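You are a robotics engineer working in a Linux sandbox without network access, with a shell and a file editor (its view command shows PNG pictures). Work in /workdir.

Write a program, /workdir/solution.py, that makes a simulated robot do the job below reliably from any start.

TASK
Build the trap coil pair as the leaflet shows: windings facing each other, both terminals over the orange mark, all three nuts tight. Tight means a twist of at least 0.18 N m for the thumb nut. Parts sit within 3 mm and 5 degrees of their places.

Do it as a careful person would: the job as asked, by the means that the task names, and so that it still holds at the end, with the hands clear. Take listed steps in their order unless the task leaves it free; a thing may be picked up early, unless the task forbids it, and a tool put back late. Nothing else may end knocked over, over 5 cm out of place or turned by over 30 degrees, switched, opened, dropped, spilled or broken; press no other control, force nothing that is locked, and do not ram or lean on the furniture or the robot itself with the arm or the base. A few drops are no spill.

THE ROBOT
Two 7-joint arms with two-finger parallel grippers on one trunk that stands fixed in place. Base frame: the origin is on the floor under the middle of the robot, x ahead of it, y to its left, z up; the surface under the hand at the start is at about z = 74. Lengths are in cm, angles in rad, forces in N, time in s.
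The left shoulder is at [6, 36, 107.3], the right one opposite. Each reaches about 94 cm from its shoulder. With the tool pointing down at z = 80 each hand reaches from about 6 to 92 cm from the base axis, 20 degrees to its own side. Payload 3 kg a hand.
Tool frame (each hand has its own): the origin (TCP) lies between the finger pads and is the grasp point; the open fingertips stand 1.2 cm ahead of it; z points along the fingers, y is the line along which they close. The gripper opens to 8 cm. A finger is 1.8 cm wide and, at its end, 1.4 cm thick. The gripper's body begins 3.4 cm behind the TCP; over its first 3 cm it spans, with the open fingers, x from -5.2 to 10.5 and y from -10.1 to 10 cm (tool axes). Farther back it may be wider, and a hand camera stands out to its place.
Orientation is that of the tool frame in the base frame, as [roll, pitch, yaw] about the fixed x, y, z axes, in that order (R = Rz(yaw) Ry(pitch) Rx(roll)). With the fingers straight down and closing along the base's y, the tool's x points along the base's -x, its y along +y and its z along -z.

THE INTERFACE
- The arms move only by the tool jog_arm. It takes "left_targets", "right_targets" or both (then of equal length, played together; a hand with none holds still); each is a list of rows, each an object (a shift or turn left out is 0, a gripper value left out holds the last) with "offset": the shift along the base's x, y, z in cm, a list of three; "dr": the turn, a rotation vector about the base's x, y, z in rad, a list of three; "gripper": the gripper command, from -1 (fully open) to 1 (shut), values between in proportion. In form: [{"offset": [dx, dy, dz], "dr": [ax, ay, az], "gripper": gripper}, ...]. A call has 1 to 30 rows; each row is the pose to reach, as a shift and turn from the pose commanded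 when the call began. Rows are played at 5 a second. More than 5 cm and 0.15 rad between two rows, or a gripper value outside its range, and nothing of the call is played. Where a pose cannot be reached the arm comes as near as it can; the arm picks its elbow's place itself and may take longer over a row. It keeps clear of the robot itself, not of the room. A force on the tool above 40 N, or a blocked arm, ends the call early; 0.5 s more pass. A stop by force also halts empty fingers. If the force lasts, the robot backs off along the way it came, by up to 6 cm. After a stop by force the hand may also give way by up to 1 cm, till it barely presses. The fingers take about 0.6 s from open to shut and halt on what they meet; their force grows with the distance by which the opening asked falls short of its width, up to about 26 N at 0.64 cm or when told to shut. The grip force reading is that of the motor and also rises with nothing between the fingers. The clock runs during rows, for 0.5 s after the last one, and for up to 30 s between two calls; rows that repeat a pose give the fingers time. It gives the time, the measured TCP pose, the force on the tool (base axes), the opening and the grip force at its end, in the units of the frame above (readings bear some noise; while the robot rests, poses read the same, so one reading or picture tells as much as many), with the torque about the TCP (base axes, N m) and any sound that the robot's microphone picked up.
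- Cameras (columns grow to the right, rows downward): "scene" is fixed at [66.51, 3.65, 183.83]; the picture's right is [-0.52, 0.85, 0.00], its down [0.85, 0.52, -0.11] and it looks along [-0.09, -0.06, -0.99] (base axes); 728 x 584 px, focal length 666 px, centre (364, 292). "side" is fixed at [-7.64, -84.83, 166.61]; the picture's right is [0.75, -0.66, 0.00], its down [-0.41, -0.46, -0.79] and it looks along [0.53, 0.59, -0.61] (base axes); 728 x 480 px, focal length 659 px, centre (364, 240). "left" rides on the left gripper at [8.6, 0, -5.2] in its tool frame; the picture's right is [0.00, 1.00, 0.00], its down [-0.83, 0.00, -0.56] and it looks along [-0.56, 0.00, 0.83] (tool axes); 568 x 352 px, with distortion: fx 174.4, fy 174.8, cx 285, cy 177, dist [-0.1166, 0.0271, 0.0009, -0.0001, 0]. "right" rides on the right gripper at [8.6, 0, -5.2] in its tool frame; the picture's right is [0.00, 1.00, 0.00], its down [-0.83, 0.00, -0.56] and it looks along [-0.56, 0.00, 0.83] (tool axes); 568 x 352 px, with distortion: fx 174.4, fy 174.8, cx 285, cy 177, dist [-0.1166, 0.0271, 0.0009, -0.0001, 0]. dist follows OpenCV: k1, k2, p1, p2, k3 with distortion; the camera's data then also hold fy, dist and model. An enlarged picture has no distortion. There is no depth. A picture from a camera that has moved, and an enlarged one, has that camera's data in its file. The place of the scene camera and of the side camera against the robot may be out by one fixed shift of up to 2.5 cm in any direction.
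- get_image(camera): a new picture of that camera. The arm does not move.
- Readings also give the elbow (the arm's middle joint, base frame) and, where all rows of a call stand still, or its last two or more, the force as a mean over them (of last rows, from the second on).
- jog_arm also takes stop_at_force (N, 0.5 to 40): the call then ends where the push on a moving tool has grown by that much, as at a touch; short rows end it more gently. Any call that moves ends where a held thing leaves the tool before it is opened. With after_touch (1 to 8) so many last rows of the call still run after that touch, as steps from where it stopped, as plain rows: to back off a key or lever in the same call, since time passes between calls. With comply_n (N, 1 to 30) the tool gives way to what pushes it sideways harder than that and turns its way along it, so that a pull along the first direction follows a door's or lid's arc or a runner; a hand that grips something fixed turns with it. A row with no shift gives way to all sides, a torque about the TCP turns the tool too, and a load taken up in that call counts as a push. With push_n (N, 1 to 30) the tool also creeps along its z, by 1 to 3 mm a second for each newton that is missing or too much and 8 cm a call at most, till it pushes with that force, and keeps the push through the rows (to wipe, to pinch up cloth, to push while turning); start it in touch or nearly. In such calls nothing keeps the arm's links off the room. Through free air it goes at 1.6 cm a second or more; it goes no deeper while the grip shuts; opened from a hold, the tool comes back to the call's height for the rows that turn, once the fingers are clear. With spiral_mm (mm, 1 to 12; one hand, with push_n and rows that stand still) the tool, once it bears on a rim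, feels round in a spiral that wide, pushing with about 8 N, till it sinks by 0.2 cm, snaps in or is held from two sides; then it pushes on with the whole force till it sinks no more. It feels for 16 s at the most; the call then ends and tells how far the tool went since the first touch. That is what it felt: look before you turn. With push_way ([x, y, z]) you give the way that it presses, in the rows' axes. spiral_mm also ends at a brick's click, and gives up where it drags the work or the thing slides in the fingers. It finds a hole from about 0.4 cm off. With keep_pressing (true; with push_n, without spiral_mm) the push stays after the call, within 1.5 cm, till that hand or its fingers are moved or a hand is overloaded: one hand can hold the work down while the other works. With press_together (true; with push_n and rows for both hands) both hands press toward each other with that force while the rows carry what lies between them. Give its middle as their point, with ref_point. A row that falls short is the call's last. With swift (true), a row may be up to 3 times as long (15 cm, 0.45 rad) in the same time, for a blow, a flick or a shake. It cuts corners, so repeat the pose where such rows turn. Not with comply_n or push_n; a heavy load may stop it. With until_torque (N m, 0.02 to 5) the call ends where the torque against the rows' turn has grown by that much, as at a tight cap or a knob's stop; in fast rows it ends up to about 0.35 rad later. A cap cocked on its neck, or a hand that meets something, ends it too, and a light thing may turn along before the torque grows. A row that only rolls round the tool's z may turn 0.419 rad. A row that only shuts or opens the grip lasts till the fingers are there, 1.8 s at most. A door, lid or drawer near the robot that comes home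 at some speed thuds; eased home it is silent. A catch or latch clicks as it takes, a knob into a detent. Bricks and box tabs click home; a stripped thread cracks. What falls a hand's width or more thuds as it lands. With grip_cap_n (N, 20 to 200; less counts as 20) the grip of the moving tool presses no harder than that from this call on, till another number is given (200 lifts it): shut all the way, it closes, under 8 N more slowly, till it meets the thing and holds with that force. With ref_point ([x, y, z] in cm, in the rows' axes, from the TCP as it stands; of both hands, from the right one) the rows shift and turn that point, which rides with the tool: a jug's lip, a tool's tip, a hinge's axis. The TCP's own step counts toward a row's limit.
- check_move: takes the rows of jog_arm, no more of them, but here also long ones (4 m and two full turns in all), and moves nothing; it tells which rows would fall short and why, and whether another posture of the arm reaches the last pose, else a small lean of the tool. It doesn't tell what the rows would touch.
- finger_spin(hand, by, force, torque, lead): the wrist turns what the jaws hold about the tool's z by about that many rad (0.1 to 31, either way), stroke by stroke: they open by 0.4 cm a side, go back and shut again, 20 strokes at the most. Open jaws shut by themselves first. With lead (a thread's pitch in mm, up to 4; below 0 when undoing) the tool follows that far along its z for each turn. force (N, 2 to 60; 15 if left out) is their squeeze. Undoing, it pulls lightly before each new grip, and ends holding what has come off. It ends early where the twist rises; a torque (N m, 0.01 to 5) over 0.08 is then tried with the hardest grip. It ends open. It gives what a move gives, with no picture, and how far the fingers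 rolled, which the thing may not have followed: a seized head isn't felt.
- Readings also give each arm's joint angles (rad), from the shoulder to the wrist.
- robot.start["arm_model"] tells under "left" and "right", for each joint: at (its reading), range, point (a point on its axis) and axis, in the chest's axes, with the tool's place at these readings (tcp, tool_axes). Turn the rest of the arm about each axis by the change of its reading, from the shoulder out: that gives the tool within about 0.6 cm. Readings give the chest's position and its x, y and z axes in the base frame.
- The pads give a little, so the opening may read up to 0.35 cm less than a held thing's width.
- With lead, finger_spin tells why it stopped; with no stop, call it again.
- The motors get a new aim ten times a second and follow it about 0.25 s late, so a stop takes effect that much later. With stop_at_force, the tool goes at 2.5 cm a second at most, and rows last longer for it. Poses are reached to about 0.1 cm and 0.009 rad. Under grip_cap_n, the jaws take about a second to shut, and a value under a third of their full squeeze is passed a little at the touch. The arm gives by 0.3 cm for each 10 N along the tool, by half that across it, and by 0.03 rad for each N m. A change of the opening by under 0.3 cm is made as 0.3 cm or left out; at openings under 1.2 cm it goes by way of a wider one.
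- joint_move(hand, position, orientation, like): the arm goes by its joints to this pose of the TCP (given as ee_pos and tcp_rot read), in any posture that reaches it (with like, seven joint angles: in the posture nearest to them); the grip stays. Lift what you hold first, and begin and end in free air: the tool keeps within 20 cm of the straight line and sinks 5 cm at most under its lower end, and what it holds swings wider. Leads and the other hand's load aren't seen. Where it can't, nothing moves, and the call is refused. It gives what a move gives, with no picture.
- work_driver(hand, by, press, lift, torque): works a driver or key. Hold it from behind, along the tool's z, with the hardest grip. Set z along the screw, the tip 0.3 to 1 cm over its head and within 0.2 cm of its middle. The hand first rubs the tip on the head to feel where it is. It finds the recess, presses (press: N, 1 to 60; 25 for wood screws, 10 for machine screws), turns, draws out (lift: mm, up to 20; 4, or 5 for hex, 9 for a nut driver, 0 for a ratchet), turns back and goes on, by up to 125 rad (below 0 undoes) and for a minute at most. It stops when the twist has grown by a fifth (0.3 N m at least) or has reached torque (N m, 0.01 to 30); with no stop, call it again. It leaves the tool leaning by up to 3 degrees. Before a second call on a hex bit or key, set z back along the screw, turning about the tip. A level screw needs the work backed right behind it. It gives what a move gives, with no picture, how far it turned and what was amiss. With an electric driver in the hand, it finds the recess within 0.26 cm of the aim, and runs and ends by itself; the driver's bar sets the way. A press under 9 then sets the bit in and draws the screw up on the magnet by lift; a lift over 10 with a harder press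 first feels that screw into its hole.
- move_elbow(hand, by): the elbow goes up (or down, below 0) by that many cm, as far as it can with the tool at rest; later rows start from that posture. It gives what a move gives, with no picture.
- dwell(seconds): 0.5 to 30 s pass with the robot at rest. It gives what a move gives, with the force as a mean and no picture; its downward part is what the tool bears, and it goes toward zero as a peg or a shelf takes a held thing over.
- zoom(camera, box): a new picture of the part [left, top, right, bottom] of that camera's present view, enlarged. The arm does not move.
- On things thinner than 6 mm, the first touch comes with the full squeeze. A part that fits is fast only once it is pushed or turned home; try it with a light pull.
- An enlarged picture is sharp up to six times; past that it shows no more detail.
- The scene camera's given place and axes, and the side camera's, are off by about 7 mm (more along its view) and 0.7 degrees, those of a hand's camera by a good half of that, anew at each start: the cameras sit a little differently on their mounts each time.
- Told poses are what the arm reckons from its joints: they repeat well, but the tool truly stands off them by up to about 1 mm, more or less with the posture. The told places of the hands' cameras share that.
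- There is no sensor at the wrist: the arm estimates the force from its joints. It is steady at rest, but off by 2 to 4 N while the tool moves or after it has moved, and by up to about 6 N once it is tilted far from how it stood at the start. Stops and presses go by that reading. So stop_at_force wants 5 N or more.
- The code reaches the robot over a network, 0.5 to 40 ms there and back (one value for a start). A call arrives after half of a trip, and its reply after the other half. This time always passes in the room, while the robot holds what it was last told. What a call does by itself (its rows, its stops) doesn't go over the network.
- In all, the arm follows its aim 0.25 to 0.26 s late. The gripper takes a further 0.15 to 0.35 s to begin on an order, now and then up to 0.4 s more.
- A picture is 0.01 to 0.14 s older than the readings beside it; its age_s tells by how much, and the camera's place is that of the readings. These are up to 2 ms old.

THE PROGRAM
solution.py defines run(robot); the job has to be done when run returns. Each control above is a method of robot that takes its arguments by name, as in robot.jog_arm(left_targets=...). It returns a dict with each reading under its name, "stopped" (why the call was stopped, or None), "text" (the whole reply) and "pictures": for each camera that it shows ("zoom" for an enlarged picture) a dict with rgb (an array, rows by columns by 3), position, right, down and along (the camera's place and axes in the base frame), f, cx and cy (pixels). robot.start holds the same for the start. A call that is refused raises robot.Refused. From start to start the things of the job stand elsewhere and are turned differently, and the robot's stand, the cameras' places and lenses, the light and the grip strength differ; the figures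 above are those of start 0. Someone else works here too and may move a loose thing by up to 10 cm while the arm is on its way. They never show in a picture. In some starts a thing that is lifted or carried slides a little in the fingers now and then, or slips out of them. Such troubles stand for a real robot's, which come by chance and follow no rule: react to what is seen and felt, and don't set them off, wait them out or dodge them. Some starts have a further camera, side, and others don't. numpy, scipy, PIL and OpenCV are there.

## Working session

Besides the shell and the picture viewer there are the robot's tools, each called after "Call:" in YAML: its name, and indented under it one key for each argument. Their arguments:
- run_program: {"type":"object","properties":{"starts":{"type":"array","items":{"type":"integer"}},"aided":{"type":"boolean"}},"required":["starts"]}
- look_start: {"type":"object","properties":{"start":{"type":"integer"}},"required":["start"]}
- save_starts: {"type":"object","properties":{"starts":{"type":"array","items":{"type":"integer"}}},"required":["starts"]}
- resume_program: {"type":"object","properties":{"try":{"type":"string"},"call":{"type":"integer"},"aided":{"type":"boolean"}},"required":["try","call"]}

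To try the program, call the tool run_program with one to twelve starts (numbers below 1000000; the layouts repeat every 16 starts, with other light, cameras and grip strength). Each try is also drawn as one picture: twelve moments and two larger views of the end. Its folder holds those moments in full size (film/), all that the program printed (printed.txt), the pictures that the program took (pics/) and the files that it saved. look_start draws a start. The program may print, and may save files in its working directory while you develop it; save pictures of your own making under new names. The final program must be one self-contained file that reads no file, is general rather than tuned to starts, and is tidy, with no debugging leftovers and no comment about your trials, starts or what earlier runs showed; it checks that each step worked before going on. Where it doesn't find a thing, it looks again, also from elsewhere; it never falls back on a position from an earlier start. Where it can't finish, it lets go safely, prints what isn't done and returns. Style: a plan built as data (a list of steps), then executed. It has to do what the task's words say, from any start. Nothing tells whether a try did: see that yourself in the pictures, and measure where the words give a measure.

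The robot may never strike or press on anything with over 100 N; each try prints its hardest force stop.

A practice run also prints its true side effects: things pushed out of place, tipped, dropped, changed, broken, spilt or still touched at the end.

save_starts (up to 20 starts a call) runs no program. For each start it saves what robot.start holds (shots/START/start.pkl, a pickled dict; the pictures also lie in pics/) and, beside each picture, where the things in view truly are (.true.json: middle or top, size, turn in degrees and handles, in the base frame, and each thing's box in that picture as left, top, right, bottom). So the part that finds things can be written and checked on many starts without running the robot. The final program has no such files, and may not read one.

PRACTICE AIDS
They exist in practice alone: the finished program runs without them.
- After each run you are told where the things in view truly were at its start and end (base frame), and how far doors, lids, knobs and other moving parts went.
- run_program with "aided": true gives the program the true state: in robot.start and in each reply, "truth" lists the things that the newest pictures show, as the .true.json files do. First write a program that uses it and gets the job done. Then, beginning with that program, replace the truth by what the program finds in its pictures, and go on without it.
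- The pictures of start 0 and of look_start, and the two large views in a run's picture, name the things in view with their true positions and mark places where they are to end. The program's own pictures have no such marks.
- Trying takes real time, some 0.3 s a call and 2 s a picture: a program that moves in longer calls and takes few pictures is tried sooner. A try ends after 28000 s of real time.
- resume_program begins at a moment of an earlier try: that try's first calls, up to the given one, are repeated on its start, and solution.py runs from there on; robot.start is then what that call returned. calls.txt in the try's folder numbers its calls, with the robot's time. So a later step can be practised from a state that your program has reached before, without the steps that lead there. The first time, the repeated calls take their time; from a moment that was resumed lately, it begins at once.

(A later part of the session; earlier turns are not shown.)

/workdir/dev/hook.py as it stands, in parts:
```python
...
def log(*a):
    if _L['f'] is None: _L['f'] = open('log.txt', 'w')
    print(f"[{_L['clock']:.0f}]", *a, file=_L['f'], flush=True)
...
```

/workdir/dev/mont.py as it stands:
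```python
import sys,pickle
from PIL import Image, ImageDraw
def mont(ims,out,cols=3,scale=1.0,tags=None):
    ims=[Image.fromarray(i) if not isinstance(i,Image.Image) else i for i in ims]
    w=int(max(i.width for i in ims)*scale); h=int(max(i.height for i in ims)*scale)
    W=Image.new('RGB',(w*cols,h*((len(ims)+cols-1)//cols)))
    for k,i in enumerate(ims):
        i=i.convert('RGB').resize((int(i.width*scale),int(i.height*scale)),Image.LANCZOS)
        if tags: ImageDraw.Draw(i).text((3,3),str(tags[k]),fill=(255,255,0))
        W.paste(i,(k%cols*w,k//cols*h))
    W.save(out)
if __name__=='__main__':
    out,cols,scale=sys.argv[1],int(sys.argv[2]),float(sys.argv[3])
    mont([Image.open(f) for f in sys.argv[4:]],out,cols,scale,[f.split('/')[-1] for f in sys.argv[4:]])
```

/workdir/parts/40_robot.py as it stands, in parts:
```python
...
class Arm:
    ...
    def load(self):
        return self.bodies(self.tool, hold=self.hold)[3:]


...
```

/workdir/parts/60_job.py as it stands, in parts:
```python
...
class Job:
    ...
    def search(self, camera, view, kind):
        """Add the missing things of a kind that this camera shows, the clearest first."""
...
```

```bash
cd /workdir && d=runs/022_start16; sed -n 318,343p $d/log.txt | cut -c1-260; python - <<'E'
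import pickle
s=pickle.load(open('/workdir/shots/0/start.pkl','rb'))
import pprint; pprint.pprint(s['arm_model']['left'])
E
grep -h "SHORT" runs/02[12]*/log.txt | grep -v "40.    52.   104.     0.    -0.     3.14\] \[4[34]" | cut -c1-260
```

```text
[476]  fit 213_find_fallen-askew_spacer [67.53 36.29 79.06] [ 113.7   72.2 -161.1] mid [67.73 39.36 78.68] tilt 97 true green plug [58.1, 41.8, 74.6] y-90.0 t90 e0.47 c0.88 s1.00 m0.43 0.5s
[476]  fit 214_find_fallen-askew_spacer [80.91 39.21 74.73] [40.5 65.8 38.3] mid [83.85 38.96 75.69] tilt 72 true green plug [58.1, 41.8, 74.6] y-90.0 t90 e0.42 c0.65 s1.00 m0.33 0.5s
[476]  fit 215_find_fallen-askew_spacer [62.06  6.86 74.79] [-50.6  88.6 -56.7] mid [65.14  6.53 74.84] tilt 89 true coil spacer [65.2, 6.5, 74.8] y-96.0 t90 e0.99 c1.00 s1.00 m0.99 0.5s
[476]  fit 216_find_fallen-askew_spacer [66.06 12.87 79.05] [-88.9  59.4   1. ] mid [66.06 15.97 79.09] tilt 89 true coil spacer [61.8, 14.1, 74.8] y-91.0 t90 e0.64 c0.73 s1.00 m0.53 0.5s
[476]  fit 217_find_fallen-askew_spacer [71.29 38.16 75.53] [-65.7  62.4  28.1] mid [70.95 41.18 76.12] tilt 79 true green plug [58.1, 41.8, 74.6] y-90.0 t90 e0.50 c0.82 s1.00 m0.45 0.5s
[476]  fit 218_find_fallen-askew_spacer [66.55 15.02 78.16] [ 79.6  85.  169.9] mid [66.54 18.12 78.21] tilt 89 true coil spacer [61.8, 14.1, 74.8] y-91.0 t90 e0.48 c0.80 s1.00 m0.42 0.5s
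[476] best_move 0.0s cost inf cramped None opening None checks 115
[476] best_move 0.0s cost inf cramped None opening None checks 115
[476] rearrange 
[476] best_move 5.2s cost inf cramped None opening None checks 155
[476] best_move 7.2s cost 13.1 cramped False opening 3.02 checks 206
[476] pick left spacer [58.65 14.22 74.79] [ 1. 90.  0.] tool [59.16 14.21 75.65 -0.01 -0.68 -0.02]
[509]    l 2  [39.95, 51.96, 103.99] [3.138, -0.002, 3.142] F [1.8, 0.5, 0.7] Tz -0.05 op 3.03 0.0    
[517]  fit 219_measure_spacer [58.6  14.26 74.79] [ 1. 90.  0.] d[-0.05  0.04  0.  ] r[-0.  0. -0.] e0.94 c1.00 s1.00 m0.94 0.1s
[517]  fit 220_measure_spacer [60.51 14.41 74.  ] [0. 0. 0.] d[-1.24  0.25  0.  ] r[0. 0. 0.] e0.21 c0.81 s1.00 m0.18 0.1s
[523]    l 13 {'stop_at_force': 12} [59.08, 14.22, 78.46] [-3.14, -0.681, -0.016] F [0.5, -0.4, -1.2] Tz 0.06 op 3.03 0.1    
[523]  fit 221_measure_spacer [58.62 14.19 74.79] [ 1. 90.  0.] d[ 0.03 -0.07  0.  ] r[0. 0. 0.] e0.97 c0.99 s1.00 m0.97 0.1s
[528]    l 13 {'stop_at_force': 12} [59.2, 14.17, 75.69] [-3.14, -0.681, -0.016] F [1.3, 0.6, -0.8] Tz -0.09 op 3.03 0.1    
[530]    l 2  [59.11, 14.19, 75.58] [-3.14, -0.681, -0.016] F [1.2, 1.2, -0.3] Tz -0.07 op 1.5 43.3    
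[532] put_down 
[546]    l 15 {'stop_at_force': 10} [45.78, 20.86, 80.71] [3.142, 0.889, 1.836] F [-3.1, 0.2, 2.7] Tz 0.37 op 1.5 43.6    
[549]    l 10 {'stop_at_force': 6} [45.84, 20.83, 79.74] [3.142, 0.888, 1.834] F [-3.0, -0.8, 3.2] Tz 0.32 op 1.5 44.0 stopped in row 9 (left hand): the force on the tool changed by as much as w   
[549] release 
[550]    l 2  [45.84, 20.83, 79.74] [3.142, 0.888, 1.834] F [-3.2, -1.2, 2.7] Tz 0.34 op 2.58 0.1    
[557]   SHORT [ 40.    52.   104.     0.    -0.     3.14] [44.21 28.99 94.1  -0.63 -0.18  2.18] str 33.6 ['left_joint angles: [-1.321, 0.536, 1.208, 2.314, -2.85, -0.567, 1.758]']
[558]   SHORT [ 40.    52.   104.     0.    -0.     3.14] [44.04 29.44 94.26 -0.61 -0.18  2.21] str 33.6 ['left_joint angles: [-1.333, 0.504, 1.211, 2.321, -2.838, -0.572, 1.77]']
{'at': [0.16511, 0.1665, 0.08727, 1.95494, -0.01676, 1.02137, 0.26023],
 'axis': [[0.0, 0.0, -1.0],
          [0.1643, 0.9864, 0.0],
          [-0.1635, 0.0272, -0.9862],
          [0.2484, 0.9686, -0.0144],
          [-0.8239, 0.2191, 0.5226],
          [0.2569, 0.9664, -0.0002],
          [0.0006, 0.0, 1.0]],
 'point': [[6.0, 36.0, 0.0],
           [6.0, 36.0, 0.0],
           [11.17, 35.14, 31.16],
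           [19.04, 33.1, 29.8],
           [54.88, 23.71, 16.77],
           [54.88, 23.71, 16.77],
           [63.38, 21.45, 6.06]],
 'range': [[-2.86234, 2.86234],
           [-1.72788, 1.72788],
           [-2.86234, 2.86234],
           [0.10472, 3.03687],
           [-2.86234, 2.86234],
           [-0.57596, 3.12414],
           [-3.64774, 2.07694]],
 'slides': [False, False, False, False, False, False, False],
 'tcp': [63.38, 21.45, -3.94],
 'tool_axes': [[-1.0, -0.0005, 0.0006],
               [-0.0005, 1.0, 0.0],
               [-0.0006, 0.0, -1.0]]}
[188]   SHORT [68.4  -8.92 79.47 -0.01 -0.03  5.22] [68.43 -8.83 80.13 -0.01 -0.04  5.22] str 59.1 ['right_joint angles: [0.213, 0.773, 0.223, 1.679, -0.278, 0.691, -1.491]']
[192]   SHORT [68.43 -8.84 82.13 -0.01 -0.04  5.22] [68.1  -9.   81.14 -0.01 -0.02  5.22] str 58.9 ['right_joint angles: [0.202, 0.749, 0.234, 1.691, -0.269, 0.719, -1.497]']
[184]   SHORT [64.49 -3.33 79.49  0.04  0.15  6.03] [64.49 -3.33 80.16  0.04  0.15  6.03] str 61.0 ['right_joint angles: [0.393, 0.789, 0.112, 1.597, 0.033, 0.876, -2.435]']
[240]   SHORT [66.85  0.51 79.42  0.02  0.16 -0.05] [66.86  0.53 80.04  0.02  0.16 -0.05] str 65.2 ['left_joint angles: [0.372, 0.925, 0.19, 1.353, -0.105, 1.026, -2.635]']
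[319]   SHORT [71.45 -8.46 79.72 -0.02  0.15  6.48] [71.52 -8.44 80.38 -0.02  0.15  6.48] str 65.6 ['right_joint angles: [0.106, 0.977, 0.4, 1.306, -0.339, 1.077, -2.782]']
[441]   SHORT [64.54 -3.48 79.42  0.03  0.16  6.05] [64.59 -3.45 80.12  0.03  0.16  6.05] str 61.1 ['right_joint angles: [0.41, 0.794, 0.091, 1.583, 0.044, 0.892, -2.457]']
[597]   SHORT [48.09  1.53 83.98  0.01 -0.01  4.81] [48.07  1.52 84.57  0.01 -0.01  4.82] str 47.5 ['right_joint angles: [0.548, 0.405, 0.175, 2.178, -0.126, 0.555, -0.859]']
```

```bash
cd /workdir && cat dev/t29.py; cat dev/t9.py; grep -n "TROUBLE\|DROP\|^\[[0-9]*\] ==" runs/022_start12/log.txt | cut -c1-220 | tail -30
```

```text
from t9 import *
KN={k.name:k for k in KINDS}
def bad(i):
    for k,corner,things,idx,seated in pickle.load(open(f'/workdir/tmp/bad{i}.pkl','rb')):
        b=Bench(corner,[Thing(KN[n],T,KN[n].shape) for n,T in things])
        for n,kd,T in seated: b.seat(n,KN[kd],T)
        job=Job(R(k))
        for a in job.arms: a.tool=a.home
        yield k,job,b,b.things[idx]
def feas(job,b,part,extra,tight,skews=(0,),maxlean=52):
    site=Site(b,*b.things) if tight else pick_site(b,part); m=pose(part.middle)
    for a in skews:
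        for T,hold in sorted(grasps(part),key=lambda g:lean_of(g[0])):
            if lean_of(T)>maxlean*DEG or a and (hold.width>4 or np.hypot(*(T[:2,3]-m[:2,3]))>.9): continue
            T=m@turn(z=a*DEG)@inv(m)@T
            for arm in job.arms:
                if np.isfinite(arm.strain(T)) and np.isfinite(site.cost(arm,T,hold.width/np.cos(a*DEG)+1.8*abs(np.tan(a*DEG))+extra,hold)): return True
    return False
if __name__=='__main__':
  for k,job,b,part in bad(sys.argv[1]):
    r=[feas(job,b,part,1.5,0),feas(job,b,part,.8,0),feas(job,b,part,1.5,1),feas(job,b,part,.8,1)]
    r.append(r[3] or part.kind is not NUT_KIND and feas(job,b,part,.8,1,(20,-20,35,-35)))
    r.append(r[4] or part.kind is not NUT_KIND and feas(job,b,part,.8,1,(50,-50)))
    s=best_shove(b,job.arms,part); m=part.middle.round(1)
    near=sorted((round(float(Obstacles([t.body]).gaps([part.body])[0]),1),t.kind.name) for t in b.things if t is not part)[:2]
    print(k,part.kind.name,m[:2],np.array(r,int),int(s is not None),[x for x in near if x[0]<2],flush=True)
from dv import *
class R:
    Refused=Exception
    def __init__(s,k): s.start=pickle.load(open(f'/workdir/shots/{k}/start.pkl','rb'))
    def check_move(s,**k): return {'text':'every row is in reach'}
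def true_bench(k):
    K={k.name.replace(' ','_'):k for k in KINDS}; K['assembly']=BASE_KIND
    o=pickle.load(open('/workdir/dev/benches.pkl','rb'))[k]
    return Bench(o[0][1],[Thing(K[n],T,K[n].shape) for n,T in o[1:]])
if __name__=='__main__':
  for k in map(int,sys.argv[1:]):
    b=true_bench(k)
    if b.corner is None or not b.of(BASE_KIND): print(k,'incomplete'); continue
    job=Job(R(k)); job.bench=b
    for a in job.arms: a.tool=a.home
    out=[]; t=time.time()
    for st in PLAN[3:12]:
        name,kind,seat=st.arguments; parts=b.of(kind)
        if parts:
            for part in sorted(parts, key=lambda part: -np.hypot(*part.pose[:2, 3])):
                m=best_move(b,job.arms,part,seat_target(b.without(part),kind,seat))
                if m.arm: break
            out.append(f'{m.arm.side[0]}{m.cost:.1f}/{lean_of(m.grasp)/DEG:.0f}' if m.arm else 'NONE')
            if m.arm: b.things.remove(m.part)
        else: out.append('?')
        b.seat(name,kind,seat)
    site=Site(b,b.base); g=[]
    for s in STUDS:
        point=apply(b.base.pose,(*s,STACK_TOP+1.4))
        g.append(min(max(a.strain(T)+site.cost(a,T,4.0) for T in [tool_pose((*point,0,0,a.middle_yaw(pose(point)@DOWN)+(90-r)*DEG)) for r in range(0,181,20)]) for a in job.arms))
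    print(k,out,np.round(g,1),len(b.of(LEAFLET_KIND)),f'{time.time()-t:.1f}s')
120:[115] == making safe
121:[120] == put on the lower coil
141:[173] DROP lower coil 10/29 [59.3  22.77] now [58.7, 19.4, 75.8]y28.0t8 [59.2, -14.0, 74.9]y88.0t180
142:[173] TROUBLE Trouble('dropped on purpose') _ins2 < mount < act
143:[173] == making safe
144:[173] == put on the lower coil
178:[250] == put on the cell
188:[288] DROP cell 9/16 [55.89  6.98] now [50.4, 9.0, 75.4]y-31.0t94
189:[288] TROUBLE Trouble('dropped on purpose') _ins2 < mount < act
190:[288] == making safe
191:[288] == put on the cell
268:[430] == put on spacer 1
280:[467] DROP spacer 11/22 [68.29 18.06] now [68.3, 18.1, 77.9]y-103.0t0 [68.1, 24.6, 77.9]y-91.0t0 [68.0, 19.8, 77.9]y-91.0t0
281:[467] TROUBLE Trouble('dropped on purpose') _ins2 < mount < act
282:[467] == making safe
283:[467] == put on spacer 1
337:[524] == put on spacer 2
348:[556] DROP spacer 5/12 [64.52 16.82] now [68.3, 18.2, 77.9]y-111.0t0 [68.3, 7.5, 79.1]y-109.0t0 [64.5, 16.9, 77.1]y-100.0t0
349:[556] TROUBLE Trouble('dropped on purpose') _ins2 < mount < act
350:[556] == making safe
351:[556] == put on spacer 2
392:[560] TROUBLE Trouble('neither hand can take the spacer') rearrange < g < next_move < mount < act
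393:[560] == making safe
394:[560] == put on spacer 2
406:[560] TROUBLE Trouble('neither hand can take the spacer') rearrange < g < next_move < mount < act
407:[560] == making safe
408:[560] == put on spacer 2
420:[560] TROUBLE Trouble('neither hand can take the spacer') rearrange < g < next_move < mount < act
421:[560] == making safe
422:[560] == taking the hands away
```

```bash
cd /workdir && sed -n 348,392p runs/022_start12/log.txt | cut -c1-240; grep -n "TROUBLE\|DROP\|^\[[0-9]*\] ==" runs/022_start18/log.txt | cut -c1-220 | tail -14
```

```text
[556] DROP spacer 5/12 [64.52 16.82] now [68.3, 18.2, 77.9]y-111.0t0 [68.3, 7.5, 79.1]y-109.0t0 [64.5, 16.9, 77.1]y-100.0t0
[556] TROUBLE Trouble('dropped on purpose') _ins2 < mount < act
[556] == making safe
[556] == put on spacer 2
[560]  fit 228_find_resting_spacer [68.23 18.22 74.8 ] [ 0.   0.  88.8] d[ 0.07 -1.35  0.  ] r[0. 0. 0.] e0.80 c0.98 s1.00 m0.80 0.1s
[560]  fit 229_find_resting_spacer [68.39 24.62 74.8 ] [ 0.   0.  88.8] d[0.13 0.25 0.  ] r[0. 0. 0.] e0.20 c0.94 s0.97 m0.20 0.1s
[560]  fit 230_find_resting_spacer [68.47 29.57 74.8 ] [ 0.   0.  88.8] d[0.1 0.4 0. ] r[0. 0. 0.] e0.27 c0.94 s0.97 m0.26 0.1s
[560]  fit 231_find_resting_spacer [64.47 16.88 74.  ] [0. 0. 0.] d[-0.28 -0.12  0.  ] r[0. 0. 0.] e0.78 c0.94 s1.00 m0.75 0.1s
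[560]  fit 232_find_resting_spacer [58.93 43.3  74.  ] [0. 0. 0.] d[-0.42 -0.7   0.  ] r[0. 0. 0.] e0.27 c0.13 s1.00 m0.13 0.1s
[560]  fit 233_find_resting_spacer [59.12 51.55 74.  ] [0. 0. 0.] d[-0.23  1.25  0.  ] r[0. 0. 0.] e0.23 c0.36 s0.91 m0.14 0.1s
[560]  fit 234_find_resting_spacer [ 35.83 -21.8   74.  ] [0. 0. 0.] d[-0.42  0.2   0.  ] r[0. 0. 0.] e0.16 c0.55 s1.00 m0.11 0.1s
[560]  fit 235_find_resting_spacer [88.96 -9.76 74.  ] [0. 0. 0.] d[0.81 1.44 0.  ] r[0. 0. 0.] e0.71 c0.00 s0.03 m0.29 0.1s
[560]  fit 236_find_resting_spacer [ 41.08 -21.46  74.  ] [0. 0. 0.] d[-0.27  0.54  0.  ] r[0. 0. 0.] e0.20 c0.17 s1.00 m0.10 0.1s
[560]  fit 237_find_resting_spacer [ 40.54 -24.11  74.79] [-165.7   90.     0. ] d[ 1.6  -0.56  0.  ] r[ 0.  -0.  15.7] e0.28 c0.66 s1.00 m0.22 0.2s
[560]  fit 238_find_resting_spacer [ 90.58 -11.14  74.79] [-159.6   90.     0. ] d[-0.27  1.16  0.  ] r[-0.  -0.  -5.4] e0.93 c1.00 s0.10 m0.93 0.1s
[560]  fit 239_find_resting_spacer [ 86.77 -10.8   74.79] [-159.   90.    0.] d[-0.47 -0.3   0.  ] r[-0. -0. -6.] e0.65 c1.00 s0.56 m0.65 0.1s
[560]  fit 240_find_resting_spacer [79.09 -7.85 74.79] [-158.9   90.     0. ] d[-0.05 -0.34  0.  ] r[-0.   0.  -6.1] e0.81 c1.00 s0.48 m0.81 0.1s
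[560]  fit 241_find_resting_spacer [35.69 44.8  74.79] [86.7 90.   0. ] d[2.54 3.5  0.  ] r[ -0.    0.  -86.7] e0.40 c0.20 s0.72 m0.21 0.2s
[560]  search_fallen 242_fallen_spacer [68.3, 18.2, 77.9]y-111.0t0 [68.3, 7.5, 79.1]y-109.0t0 [64.5, 16.9, 77.1]y-100.0t0
[560]  fit 243_find_fallen-askew_spacer [68.07 18.15 76.78] [-1.1  0.4 89.3] mid [68.01 18.17 79.88] tilt 1 true coil spacer [68.3, 18.2, 77.9] y-111.0 t0 e0.99 c0.98 s1.00 m0.98 0.2s
[560]  fit 244_find_fallen-askew_spacer [66.41 24.09 80.74] [-5.6 -9.2 83.7] mid [66.06 23.63 83.78] tilt 11 true coil spacer [68.3, 18.2, 77.9] y-111.0 t0 e0.43 c0.99 s1.00 m0.43 0.2s
[560]  fit 245_find_fallen-askew_spacer [68.67 30.51 74.82] [-20.3  -8.5  90.3] mid [67.59 30.07 77.69] tilt 22 true coil spacer [68.3, 18.2, 77.9] y-111.0 t0 e0.44 c0.92 s1.00 m0.42 0.2s
[560]  fit 246_find_fallen-askew_spacer [68.56 24.48 76.5 ] [ 5.2 -6.7 -6.7] mid [68.17 24.24 79.57] tilt 8 true coil spacer [68.3, 18.2, 77.9] y-111.0 t0 e0.48 c0.99 s1.00 m0.48 0.2s
[560]  fit 247_find_fallen-askew_spacer [64.93 16.88 75.66] [ 0.6 -5.8 -7.7] mid [64.62 16.89 78.74] tilt 6 true coil spacer [64.5, 16.9, 77.1] y-100.0 t0 e0.99 c0.98 s1.00 m0.98 0.2s
[560]  fit 248_find_fallen-askew_spacer [68.05 18.14 77.  ] [-0.3 -1.2 -3.3] mid [67.99 18.16 80.1 ] tilt 1 true coil spacer [68.3, 18.2, 77.9] y-111.0 t0 e0.98 c0.98 s1.00 m0.97 0.2s
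[560]  fit 249_find_fallen-askew_spacer [61.13  8.84 80.95] [-4.9  7.1  2.8] mid [61.5   9.13 84.01] tilt 9 true coil base [62.6, 7.1, 79.2] y-86.0 t0 e0.64 c0.96 s1.00 m0.62 0.2s
[560]  fit 250_find_fallen-askew_spacer [68.06 18.15 76.86] [-0.3 -1.2 -4.8] mid [68.   18.17 79.96] tilt 1 true coil spacer [68.3, 18.2, 77.9] y-111.0 t0 e0.98 c0.98 s1.00 m0.97 0.2s
[560]  fit 251_find_fallen-askew_spacer [67.49 18.89 84.81] [ 53.2  87.1 142. ] mid [67.56 21.99 84.91] tilt 88 true coil spacer [68.3, 18.2, 77.9] y-111.0 t0 e0.51 c0.89 s1.00 m0.48 0.5s
[560]  fit 252_find_fallen-askew_spacer [63.43 14.36 74.77] [69.3 66.4 75.3] mid [66.49 14.6  75.21] tilt 82 true coil spacer [64.5, 16.9, 77.1] y-100.0 t0 e0.44 c0.87 s1.00 m0.41 0.5s
[560]  fit 253_find_fallen-askew_spacer [69.01 22.41 74.99] [-52.4  76.2  36.6] mid [69.01 25.48 75.44] tilt 82 true coil spacer [68.3, 18.2, 77.9] y-111.0 t0 e0.45 c0.91 s1.00 m0.43 0.5s
[560]  fit 254_find_fallen-askew_spacer [59.7  10.97 84.37] [-179.4   37.1 -179.5] mid [61.57 10.95 81.9 ] tilt 143 true coil base [62.6, 7.1, 79.2] y-86.0 t0 e0.55 c0.00 s1.00 m0.22 0.5s
[560]  fit 255_find_fallen-askew_spacer [63.1  14.39 77.96] [   5.8   54.7 -169.2] mid [60.57 14.22 79.74] tilt 55 true coil spacer [64.5, 16.9, 77.1] y-100.0 t0 e0.41 c0.99 s1.00 m0.40 0.5s
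[560]  fit 256_find_fallen-askew_spacer [66.88 17.6  74.71] [ 25.2  64.4 118.8] mid [66.82 20.46 75.92] tilt 67 true coil spacer [68.3, 18.2, 77.9] y-111.0 t0 e0.32 c0.92 s1.00 m0.31 0.5s
[560] best_move 0.0s cost inf cramped None opening None checks 211
[560] best_move 0.0s cost inf cramped None opening None checks 211
[560] rearrange 
[560] best_move 2.4s cost inf cramped None opening None checks 261
[560] best_move 5.1s cost inf cramped None opening None checks 311
[560] best_move 0.5s cost inf cramped None opening None checks 621
[560] best_move 2.5s cost inf cramped None opening None checks 968
[560] best_move 2.4s cost inf cramped None opening None checks 1018
[560] best_move 4.7s cost inf cramped None opening None checks 1068
[560] best_move 0.9s cost inf cramped None opening None checks 1386
[560] best_move 3.4s cost inf cramped None opening None checks 1733
[560] TROUBLE Trouble('neither hand can take the spacer') rearrange < g < next_move < mount < act
625:[1149] == put on nut 3
637:[1188] DROP nut 10/21 [58.93 -2.5 ] now [51.8, 0.7, 84.0]y178.0t0 [58.3, -2.9, 83.4]y-131.0t0 [60.7, -5.2, 84.0]y-15.0t0
638:[1188] TROUBLE Trouble('dropped on purpose') _ins2 < mount < act
639:[1188] == making safe
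640:[1188] == put on nut 3
674:[1192] TROUBLE Trouble('neither hand can take the nut') rearrange < g < next_move < mount < act
675:[1192] == making safe
676:[1192] == put on nut 3
685:[1192] TROUBLE Trouble('neither hand can take the nut') rearrange < g < next_move < mount < act
686:[1192] == making safe
687:[1192] == put on nut 3
696:[1192] TROUBLE Trouble('neither hand can take the nut') rearrange < g < next_move < mount < act
697:[1192] == making safe
698:[1192] == taking the hands away
```

```bash
cd /workdir && d=runs/022_start12; python dev/mont.py tmp/m.png 3 0.6 $d/dbg_228_*.jpg $d/dbg_231_*.jpg $d/dbg_238_*.jpg $d/dbg_239_*.jpg $d/dbg_240_*.jpg $d/dbg_243_*.jpg; cat dev/dv.py
```

```text
import sys,glob,pickle,time,json,os; sys.path.insert(0,'/workdir/dev')
for _f in sorted(glob.glob('/workdir/parts/*.py')): exec(compile(open(_f).read(),_f,'exec'),globals())
from mont import mont
np.set_printoptions(precision=3,suppress=True,linewidth=200)
def overlay(view,items,others=(),mag=1,crop=None):
    im=cv2.resize(view.rgb,None,fx=mag,fy=mag,interpolation=cv2.INTER_CUBIC) if mag!=1 else view.rgb.copy()
    allp=[]
    for shape,T in items:
        if T is None: continue
        p,w=view.contour(shape,T,others,4)
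        if not len(p): continue
        W=apply(T,p); slack=max(1,.04*view.pixels_per_cm(apply(T,shape.middle)))
        n,o,s=view.edge_offsets(W,w@T[:3,:3].T,slack+.5); uv=view.project(W); allp.append(uv)
        for q,ok in zip((uv+.5)*mag-.5,(s>0)&(abs(o)<slack)):
            cv2.circle(im,tuple(np.round(q*16).astype(int).tolist()),12,(0,255,255) if ok else (255,0,0),-1,cv2.LINE_AA,4)
    if crop and allp:
        uv=np.vstack(allp)*mag; c=(uv.min(0)+uv.max(0))/2
        im=cv2.getRectSubPix(im,crop,tuple(c.tolist()))
    return im
def desc(T): return None if T is None else (T[:3,3].round(2).tolist(),Rotation.from_matrix(T[:3,:3]).as_euler('xyz',degrees=True).round(1).tolist())
def fdesc(f): return f'{desc(f.pose)} e{f.edges:.2f} c{f.colour:.2f} n{f.seen}'

def load(f):
    d=pickle.load(open(f,'rb')); 
    hand=[(fingers_at(round(10*d['opening'])),d['tool']),(PALM,d['tool'])] if d['tool'] is not None else []
    v=View(d['pic'],d.get('told',camera_pose(d['pic'])),d['mount'],d['mat'],hand)
    K={k.name:k for k in KINDS}
    asm=Shape(BASE,*((K[n].shape,S) for n,S in d['seated']))
    def sh(n): return FIXTURES if n=='fixtures' else asm if n=='assembly' else K[n.replace('_',' ')].shape
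    d['shape']=sh(d['name']); d['oth']=[(sh(n),P) for n,P in d['others']]
    return v,d
```

View /workdir/tmp/m.png

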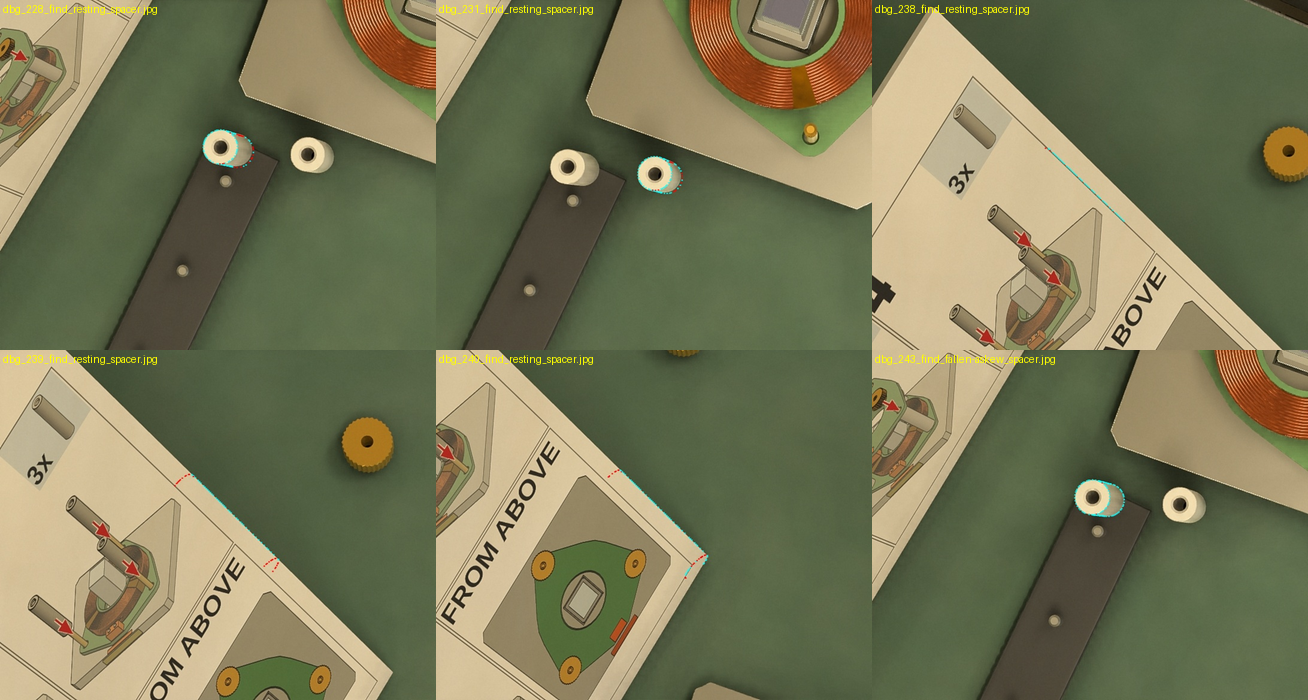

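```bash
cd /workdir && cat runs/02[012]*/log.txt >/dev/null; grep -H "fit [0-9]*_\(find_resting\|search\)_" runs/02[012]*/log.txt | python -c "
import sys,re,collections
rows=collections.defaultdict(list)
for l in sys.stdin:
    m=re.search(r'runs/(\S+)/log.*fit (\d+)_(?:find_resting|search)_(\S+) \[([^\]]*)\].* e([\d.]+) c([\d.]+) s([\d.]+) m([\d.]+)',l)
    if not m: continue
    r,n,k,p,e,c,s,mm=m.groups(); s=float(s); mm=float(mm)
    if mm>0.47 and s<0.93: rows[k].append((s,mm,r,n,p))
for k,v in rows.items():
    print(k,len(v))
    seen=set()
    for s,mm,r,n,p in sorted(v):
        key=(r,tuple(round(float(x)) for x in p.split()))
        if key in seen: continue
        seen.add(key)
        if k!='leaflet' or len(seen)<8: print('  ',s,mm,r,n,p)
" | head -120
```

```text
leaflet 30
   0.31 0.8 022_start26 049 77.97  2.69 74.03
   0.33 0.62 022_start26 051 77.78 -0.01 73.75
   0.53 0.68 021_start58 028 78.    2.46 74.14
   0.56 0.75 021_start48 028 74.81 -3.15 73.31
   0.59 0.54 022_start16 051 74.59 -5.26 73.6 
   0.59 0.76 022_start16 049 74.86 -3.35 73.46
   0.6 0.74 022_start21 043 87.04 -5.04 73.41
spacer_stand 1
   0.89 0.56 022_start12 061 68.18 20.62 73.72
spacer 60
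   0.07 0.95 022_start12 074 81.99 34.21 74.79
   0.1 0.93 022_start12 238  90.58 -11.14  74.79
   0.13 0.85 022_start17 176 83.   12.03 74.8 
   0.13 0.87 022_start17 177 80.87 16.36 74.8 
   0.13 0.94 022_start26 244 69.34 10.94 74.8 
   0.13 0.94 022_start26 245 70.68 15.55 74.8 
   0.2 0.89 022_start17 063 106.67 -30.89  74.79
   0.22 0.89 022_start12 073 84.63 34.7  74.79
   0.26 0.91 022_start12 188 67.91 19.77 74.8 
   0.26 0.94 022_start15 149 65.09 12.85 74.8 
   0.26 0.95 022_start14 149 75.9  5.3 74.8
   0.26 0.96 022_start14 148 74.73  0.67 74.8 
   0.39 0.9 022_start23 177 75.54 18.12 74.8 
   0.39 0.94 022_start15 150 65.   17.69 74.8 
   0.4 0.7 022_start14 233  93.24 -33.4   74.79
   0.41 0.64 022_start16 164 77.49 17.41 74.79
   0.43 0.69 022_start14 067 84.06  8.37 74.79
   0.45 0.76 022_start26 077  84.39 -21.47  74.79
   0.46 0.64 022_start15 197  86.77 -33.11  74.79
   0.47 0.71 022_start18 205  83.46 -33.77  74.79
   0.48 0.64 022_start21 204  90.79 -27.17  74.79
   0.48 0.81 022_start12 240 79.09 -7.85 74.79
   0.5 0.66 022_start24 066  91.97 -17.48  74.79
   0.52 0.67 022_start27 140  93.08 -22.57  74.79
   0.54 0.67 022_start12 198 83.36 35.43 74.79
   0.55 0.66 022_start15 073 81.56  8.74 74.79
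   0.56 0.65 022_start12 239  86.77 -10.8   74.79
   0.56 0.76 022_start23 185 83.22  7.81 74.79
   0.59 0.51 022_start14 155 72.08 30.9  74.  
   0.63 0.54 022_start13 153 77.1  35.64 74.  
   0.77 0.52 022_start13 189 77.13 35.49 74.  
   0.79 0.49 022_start16 073 68.4  14.86 74.  
   0.8 0.49 022_start23 068 75.01 22.92 74.  
   0.83 0.83 022_start13 064 80.34 13.78 74.  
   0.83 0.89 022_start13 063 81.5   9.07 74.  
   0.88 0.83 022_start21 169 79.67  9.55 74.79
lower_coil 2
   0.83 0.58 022_start12 119 58.94 19.16 73.44
   0.87 0.51 022_start14 100 64.2   1.07 73.88
```

```bash
cd /workdir && sed -n 640,686p runs/022_start18/log.txt | cut -c1-240
```

```text
[1188] == put on nut 3
[1192]  fit 381_find_resting_nut [64.62 23.97 74.  ] [0. 0. 0.] d[-0.18  0.97  0.  ] r[0. 0. 0.] e0.10 c0.41 s1.00 m0.06 0.1s
[1192]  fit 382_find_resting_nut [77.7  23.98 74.  ] [0. 0. 0.] d[0.6  0.98 0.  ] r[0. 0. 0.] e0.13 c0.41 s1.00 m0.09 0.1s
[1192]  fit 383_find_resting_nut [88.69 23.96 74.  ] [0. 0. 0.] d[1.09 0.96 0.  ] r[0. 0. 0.] e0.16 c0.40 s1.00 m0.10 0.2s
[1192]  fit 384_find_resting_nut [83.81 23.99 74.  ] [0. 0. 0.] d[-0.49  0.99  0.  ] r[0. 0. 0.] e0.19 c0.39 s1.00 m0.12 0.1s
[1192]  fit 385_find_resting_nut [73.72 22.4  74.  ] [0. 0. 0.] d[-0.38 -0.6   0.  ] r[0. 0. 0.] e0.13 c0.41 s1.00 m0.09 0.1s
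[1192]  fit 386_find_resting_nut [70.99 23.96 74.  ] [0. 0. 0.] d[-0.41  0.96  0.  ] r[0. 0. 0.] e0.12 c0.40 s1.00 m0.08 0.1s
[1192]  fit 387_find_resting_nut [86.35 23.77 75.27] [84.1 90.   0. ] d[0.65 1.07 0.  ] r[ -0.   -0.  -84.1] e0.21 c0.58 s1.00 m0.15 0.2s
[1192]  fit 388_find_resting_nut [67.12 23.42 75.27] [101.  90.   0.] d[1.52 1.02 0.  ] r[  -0.   -0. -101.] e0.26 c0.40 s1.00 m0.17 0.2s
[1192]  fit 389_find_resting_nut [71.91 23.78 75.27] [95.6 90.   0. ] d[1.51 1.08 0.  ] r[  0.    0.  -95.6] e0.22 c0.57 s1.00 m0.16 0.2s
[1192]  fit 390_find_resting_nut [63.85 23.78 75.27] [83.8 90.   0. ] d[0.95 1.08 0.  ] r[ -0.   -0.  -83.8] e0.17 c0.57 s1.00 m0.12 0.2s
[1192]  fit 391_find_resting_nut [78.33 23.77 75.27] [85.5 90.   0. ] d[1.63 1.07 0.  ] r[ -0.    0.  -85.5] e0.18 c0.58 s1.00 m0.13 0.2s
[1192]  fit 392_find_resting_nut [83.27 23.78 75.27] [92.9 90.   0. ] d[1.47 1.38 0.  ] r[  0.   -0.  -92.9] e0.22 c0.59 s1.00 m0.16 0.2s
[1192]  fit 393_find_resting_nut [84.11 24.39 75.4 ] [180.   0. 180.] d[0.11 1.39 0.  ] r[0. 0. 0.] e0.11 c0.30 s1.00 m0.06 0.2s
[1192]  fit 394_find_resting_nut [87.04 21.71 75.4 ] [180.   0. 180.] d[-0.26 -1.29  0.  ] r[0. 0. 0.] e0.06 c0.07 s1.00 m0.03 0.2s
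[1192]  fit 395_find_resting_nut [64.73 23.3  75.4 ] [180.   0. 180.] d[0.23 0.3  0.  ] r[0. 0. 0.] e0.06 c0.59 s1.00 m0.05 0.2s
[1192]  fit 396_find_resting_nut [77.3 24.3 75.4] [180.   0. 180.] d[-0.1  1.3  0. ] r[0. 0. 0.] e0.06 c0.31 s1.00 m0.03 0.2s
[1192]  fit 397_find_resting_nut [72.06 24.37 75.4 ] [180.   0. 180.] d[0.36 1.37 0.  ] r[0. 0. 0.] e0.10 c0.30 s1.00 m0.06 0.2s
[1192]  fit 398_find_resting_nut [67.14 22.8  75.4 ] [180.   0. 180.] d[-1.26 -0.2   0.  ] r[0. 0. 0.] e0.15 c0.58 s1.00 m0.11 0.1s
[1192]  search_fallen 399_fallen_nut [51.8, 0.7, 84.0]y178.0t0 [58.3, -2.9, 83.4]y-131.0t0 [60.7, -5.2, 84.0]y-15.0t0
[1192]  fit 400_find_fallen-askew_nut [58.56 -2.81 81.89] [  0.5   0.3 -12.6] mid [58.57 -2.81 82.59] tilt 1 true thumb nut [58.3, -2.9, 83.4] y-131.0 t0 e0.87 c0.96 s1.00 m0.85 0.4s
[1192]  fit 401_find_fallen-askew_nut [62.69 -4.91 78.68] [  3.6 -17.3   0.7] mid [62.49 -4.96 79.35] tilt 18 true coil spacer [60.7, -5.2, 79.1] y-93.0 t0 e0.75 c0.99 s1.00 m0.75 0.4s
[1192]  fit 402_find_fallen-askew_nut [60.33 -2.5  79.55] [-20.2  57.9 162.9] mid [59.72 -2.57 79.89] tilt 60 true coil spacer [60.7, -5.2, 79.1] y-93.0 t0 e0.49 c0.99 s1.00 m0.49 0.6s
[1192]  fit 403_find_fallen-askew_nut [61.87 -5.12 82.91] [-20.3  34.3 151.1] mid [61.42 -5.15 83.45] tilt 39 true thumb nut [60.7, -5.2, 84.0] y-15.0 t0 e0.57 c0.76 s1.00 m0.49 0.7s
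[1192]  fit 404_find_fallen-askew_nut [59.31 -2.65 80.75] [173.   15.5 168.1] mid [59.51 -2.6  80.08] tilt 163 true coil spacer [60.7, -5.2, 79.1] y-93.0 t0 e0.51 c0.96 s1.00 m0.50 0.4s
[1192]  fit 405_find_fallen-askew_nut [62.24 -5.   80.15] [178.1  17.8 177.9] mid [62.45 -4.99 79.48] tilt 162 true coil spacer [60.7, -5.2, 79.1] y-93.0 t0 e0.52 c1.00 s1.00 m0.52 0.5s
[1192] best_move 3.0s cost inf cramped None opening None checks 1080
[1192] rearrange 
[1192] best_move 20.4s cost inf cramped None opening None checks 1191
[1192] best_move 1.6s cost inf cramped None opening None checks 1318
[1192] best_move 0.1s cost inf cramped None opening None checks 1512
[1192] best_move 17.8s cost inf cramped None opening None checks 1623
[1192] best_move 2.1s cost inf cramped None opening None checks 1750
[1192] best_move 0.1s cost inf cramped None opening None checks 1944
[1192] TROUBLE Trouble('neither hand can take the nut') rearrange < g < next_move < mount < act
[1192] == making safe
[1192] == put on nut 3
[1192] best_move 2.7s cost inf cramped None opening None checks 1968
[1192] rearrange 
[1192] best_move 18.8s cost inf cramped None opening None checks 2079
[1192] best_move 1.8s cost inf cramped None opening None checks 2206
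[1192] best_move 0.1s cost inf cramped None opening None checks 2400
[1192] best_move 17.7s cost inf cramped None opening None checks 2511
[1192] best_move 1.7s cost inf cramped None opening None checks 2638
[1192] best_move 0.1s cost inf cramped None opening None checks 2832
[1192] TROUBLE Trouble('neither hand can take the nut') rearrange < g < next_move < mount < act
[1192] == making safe
```

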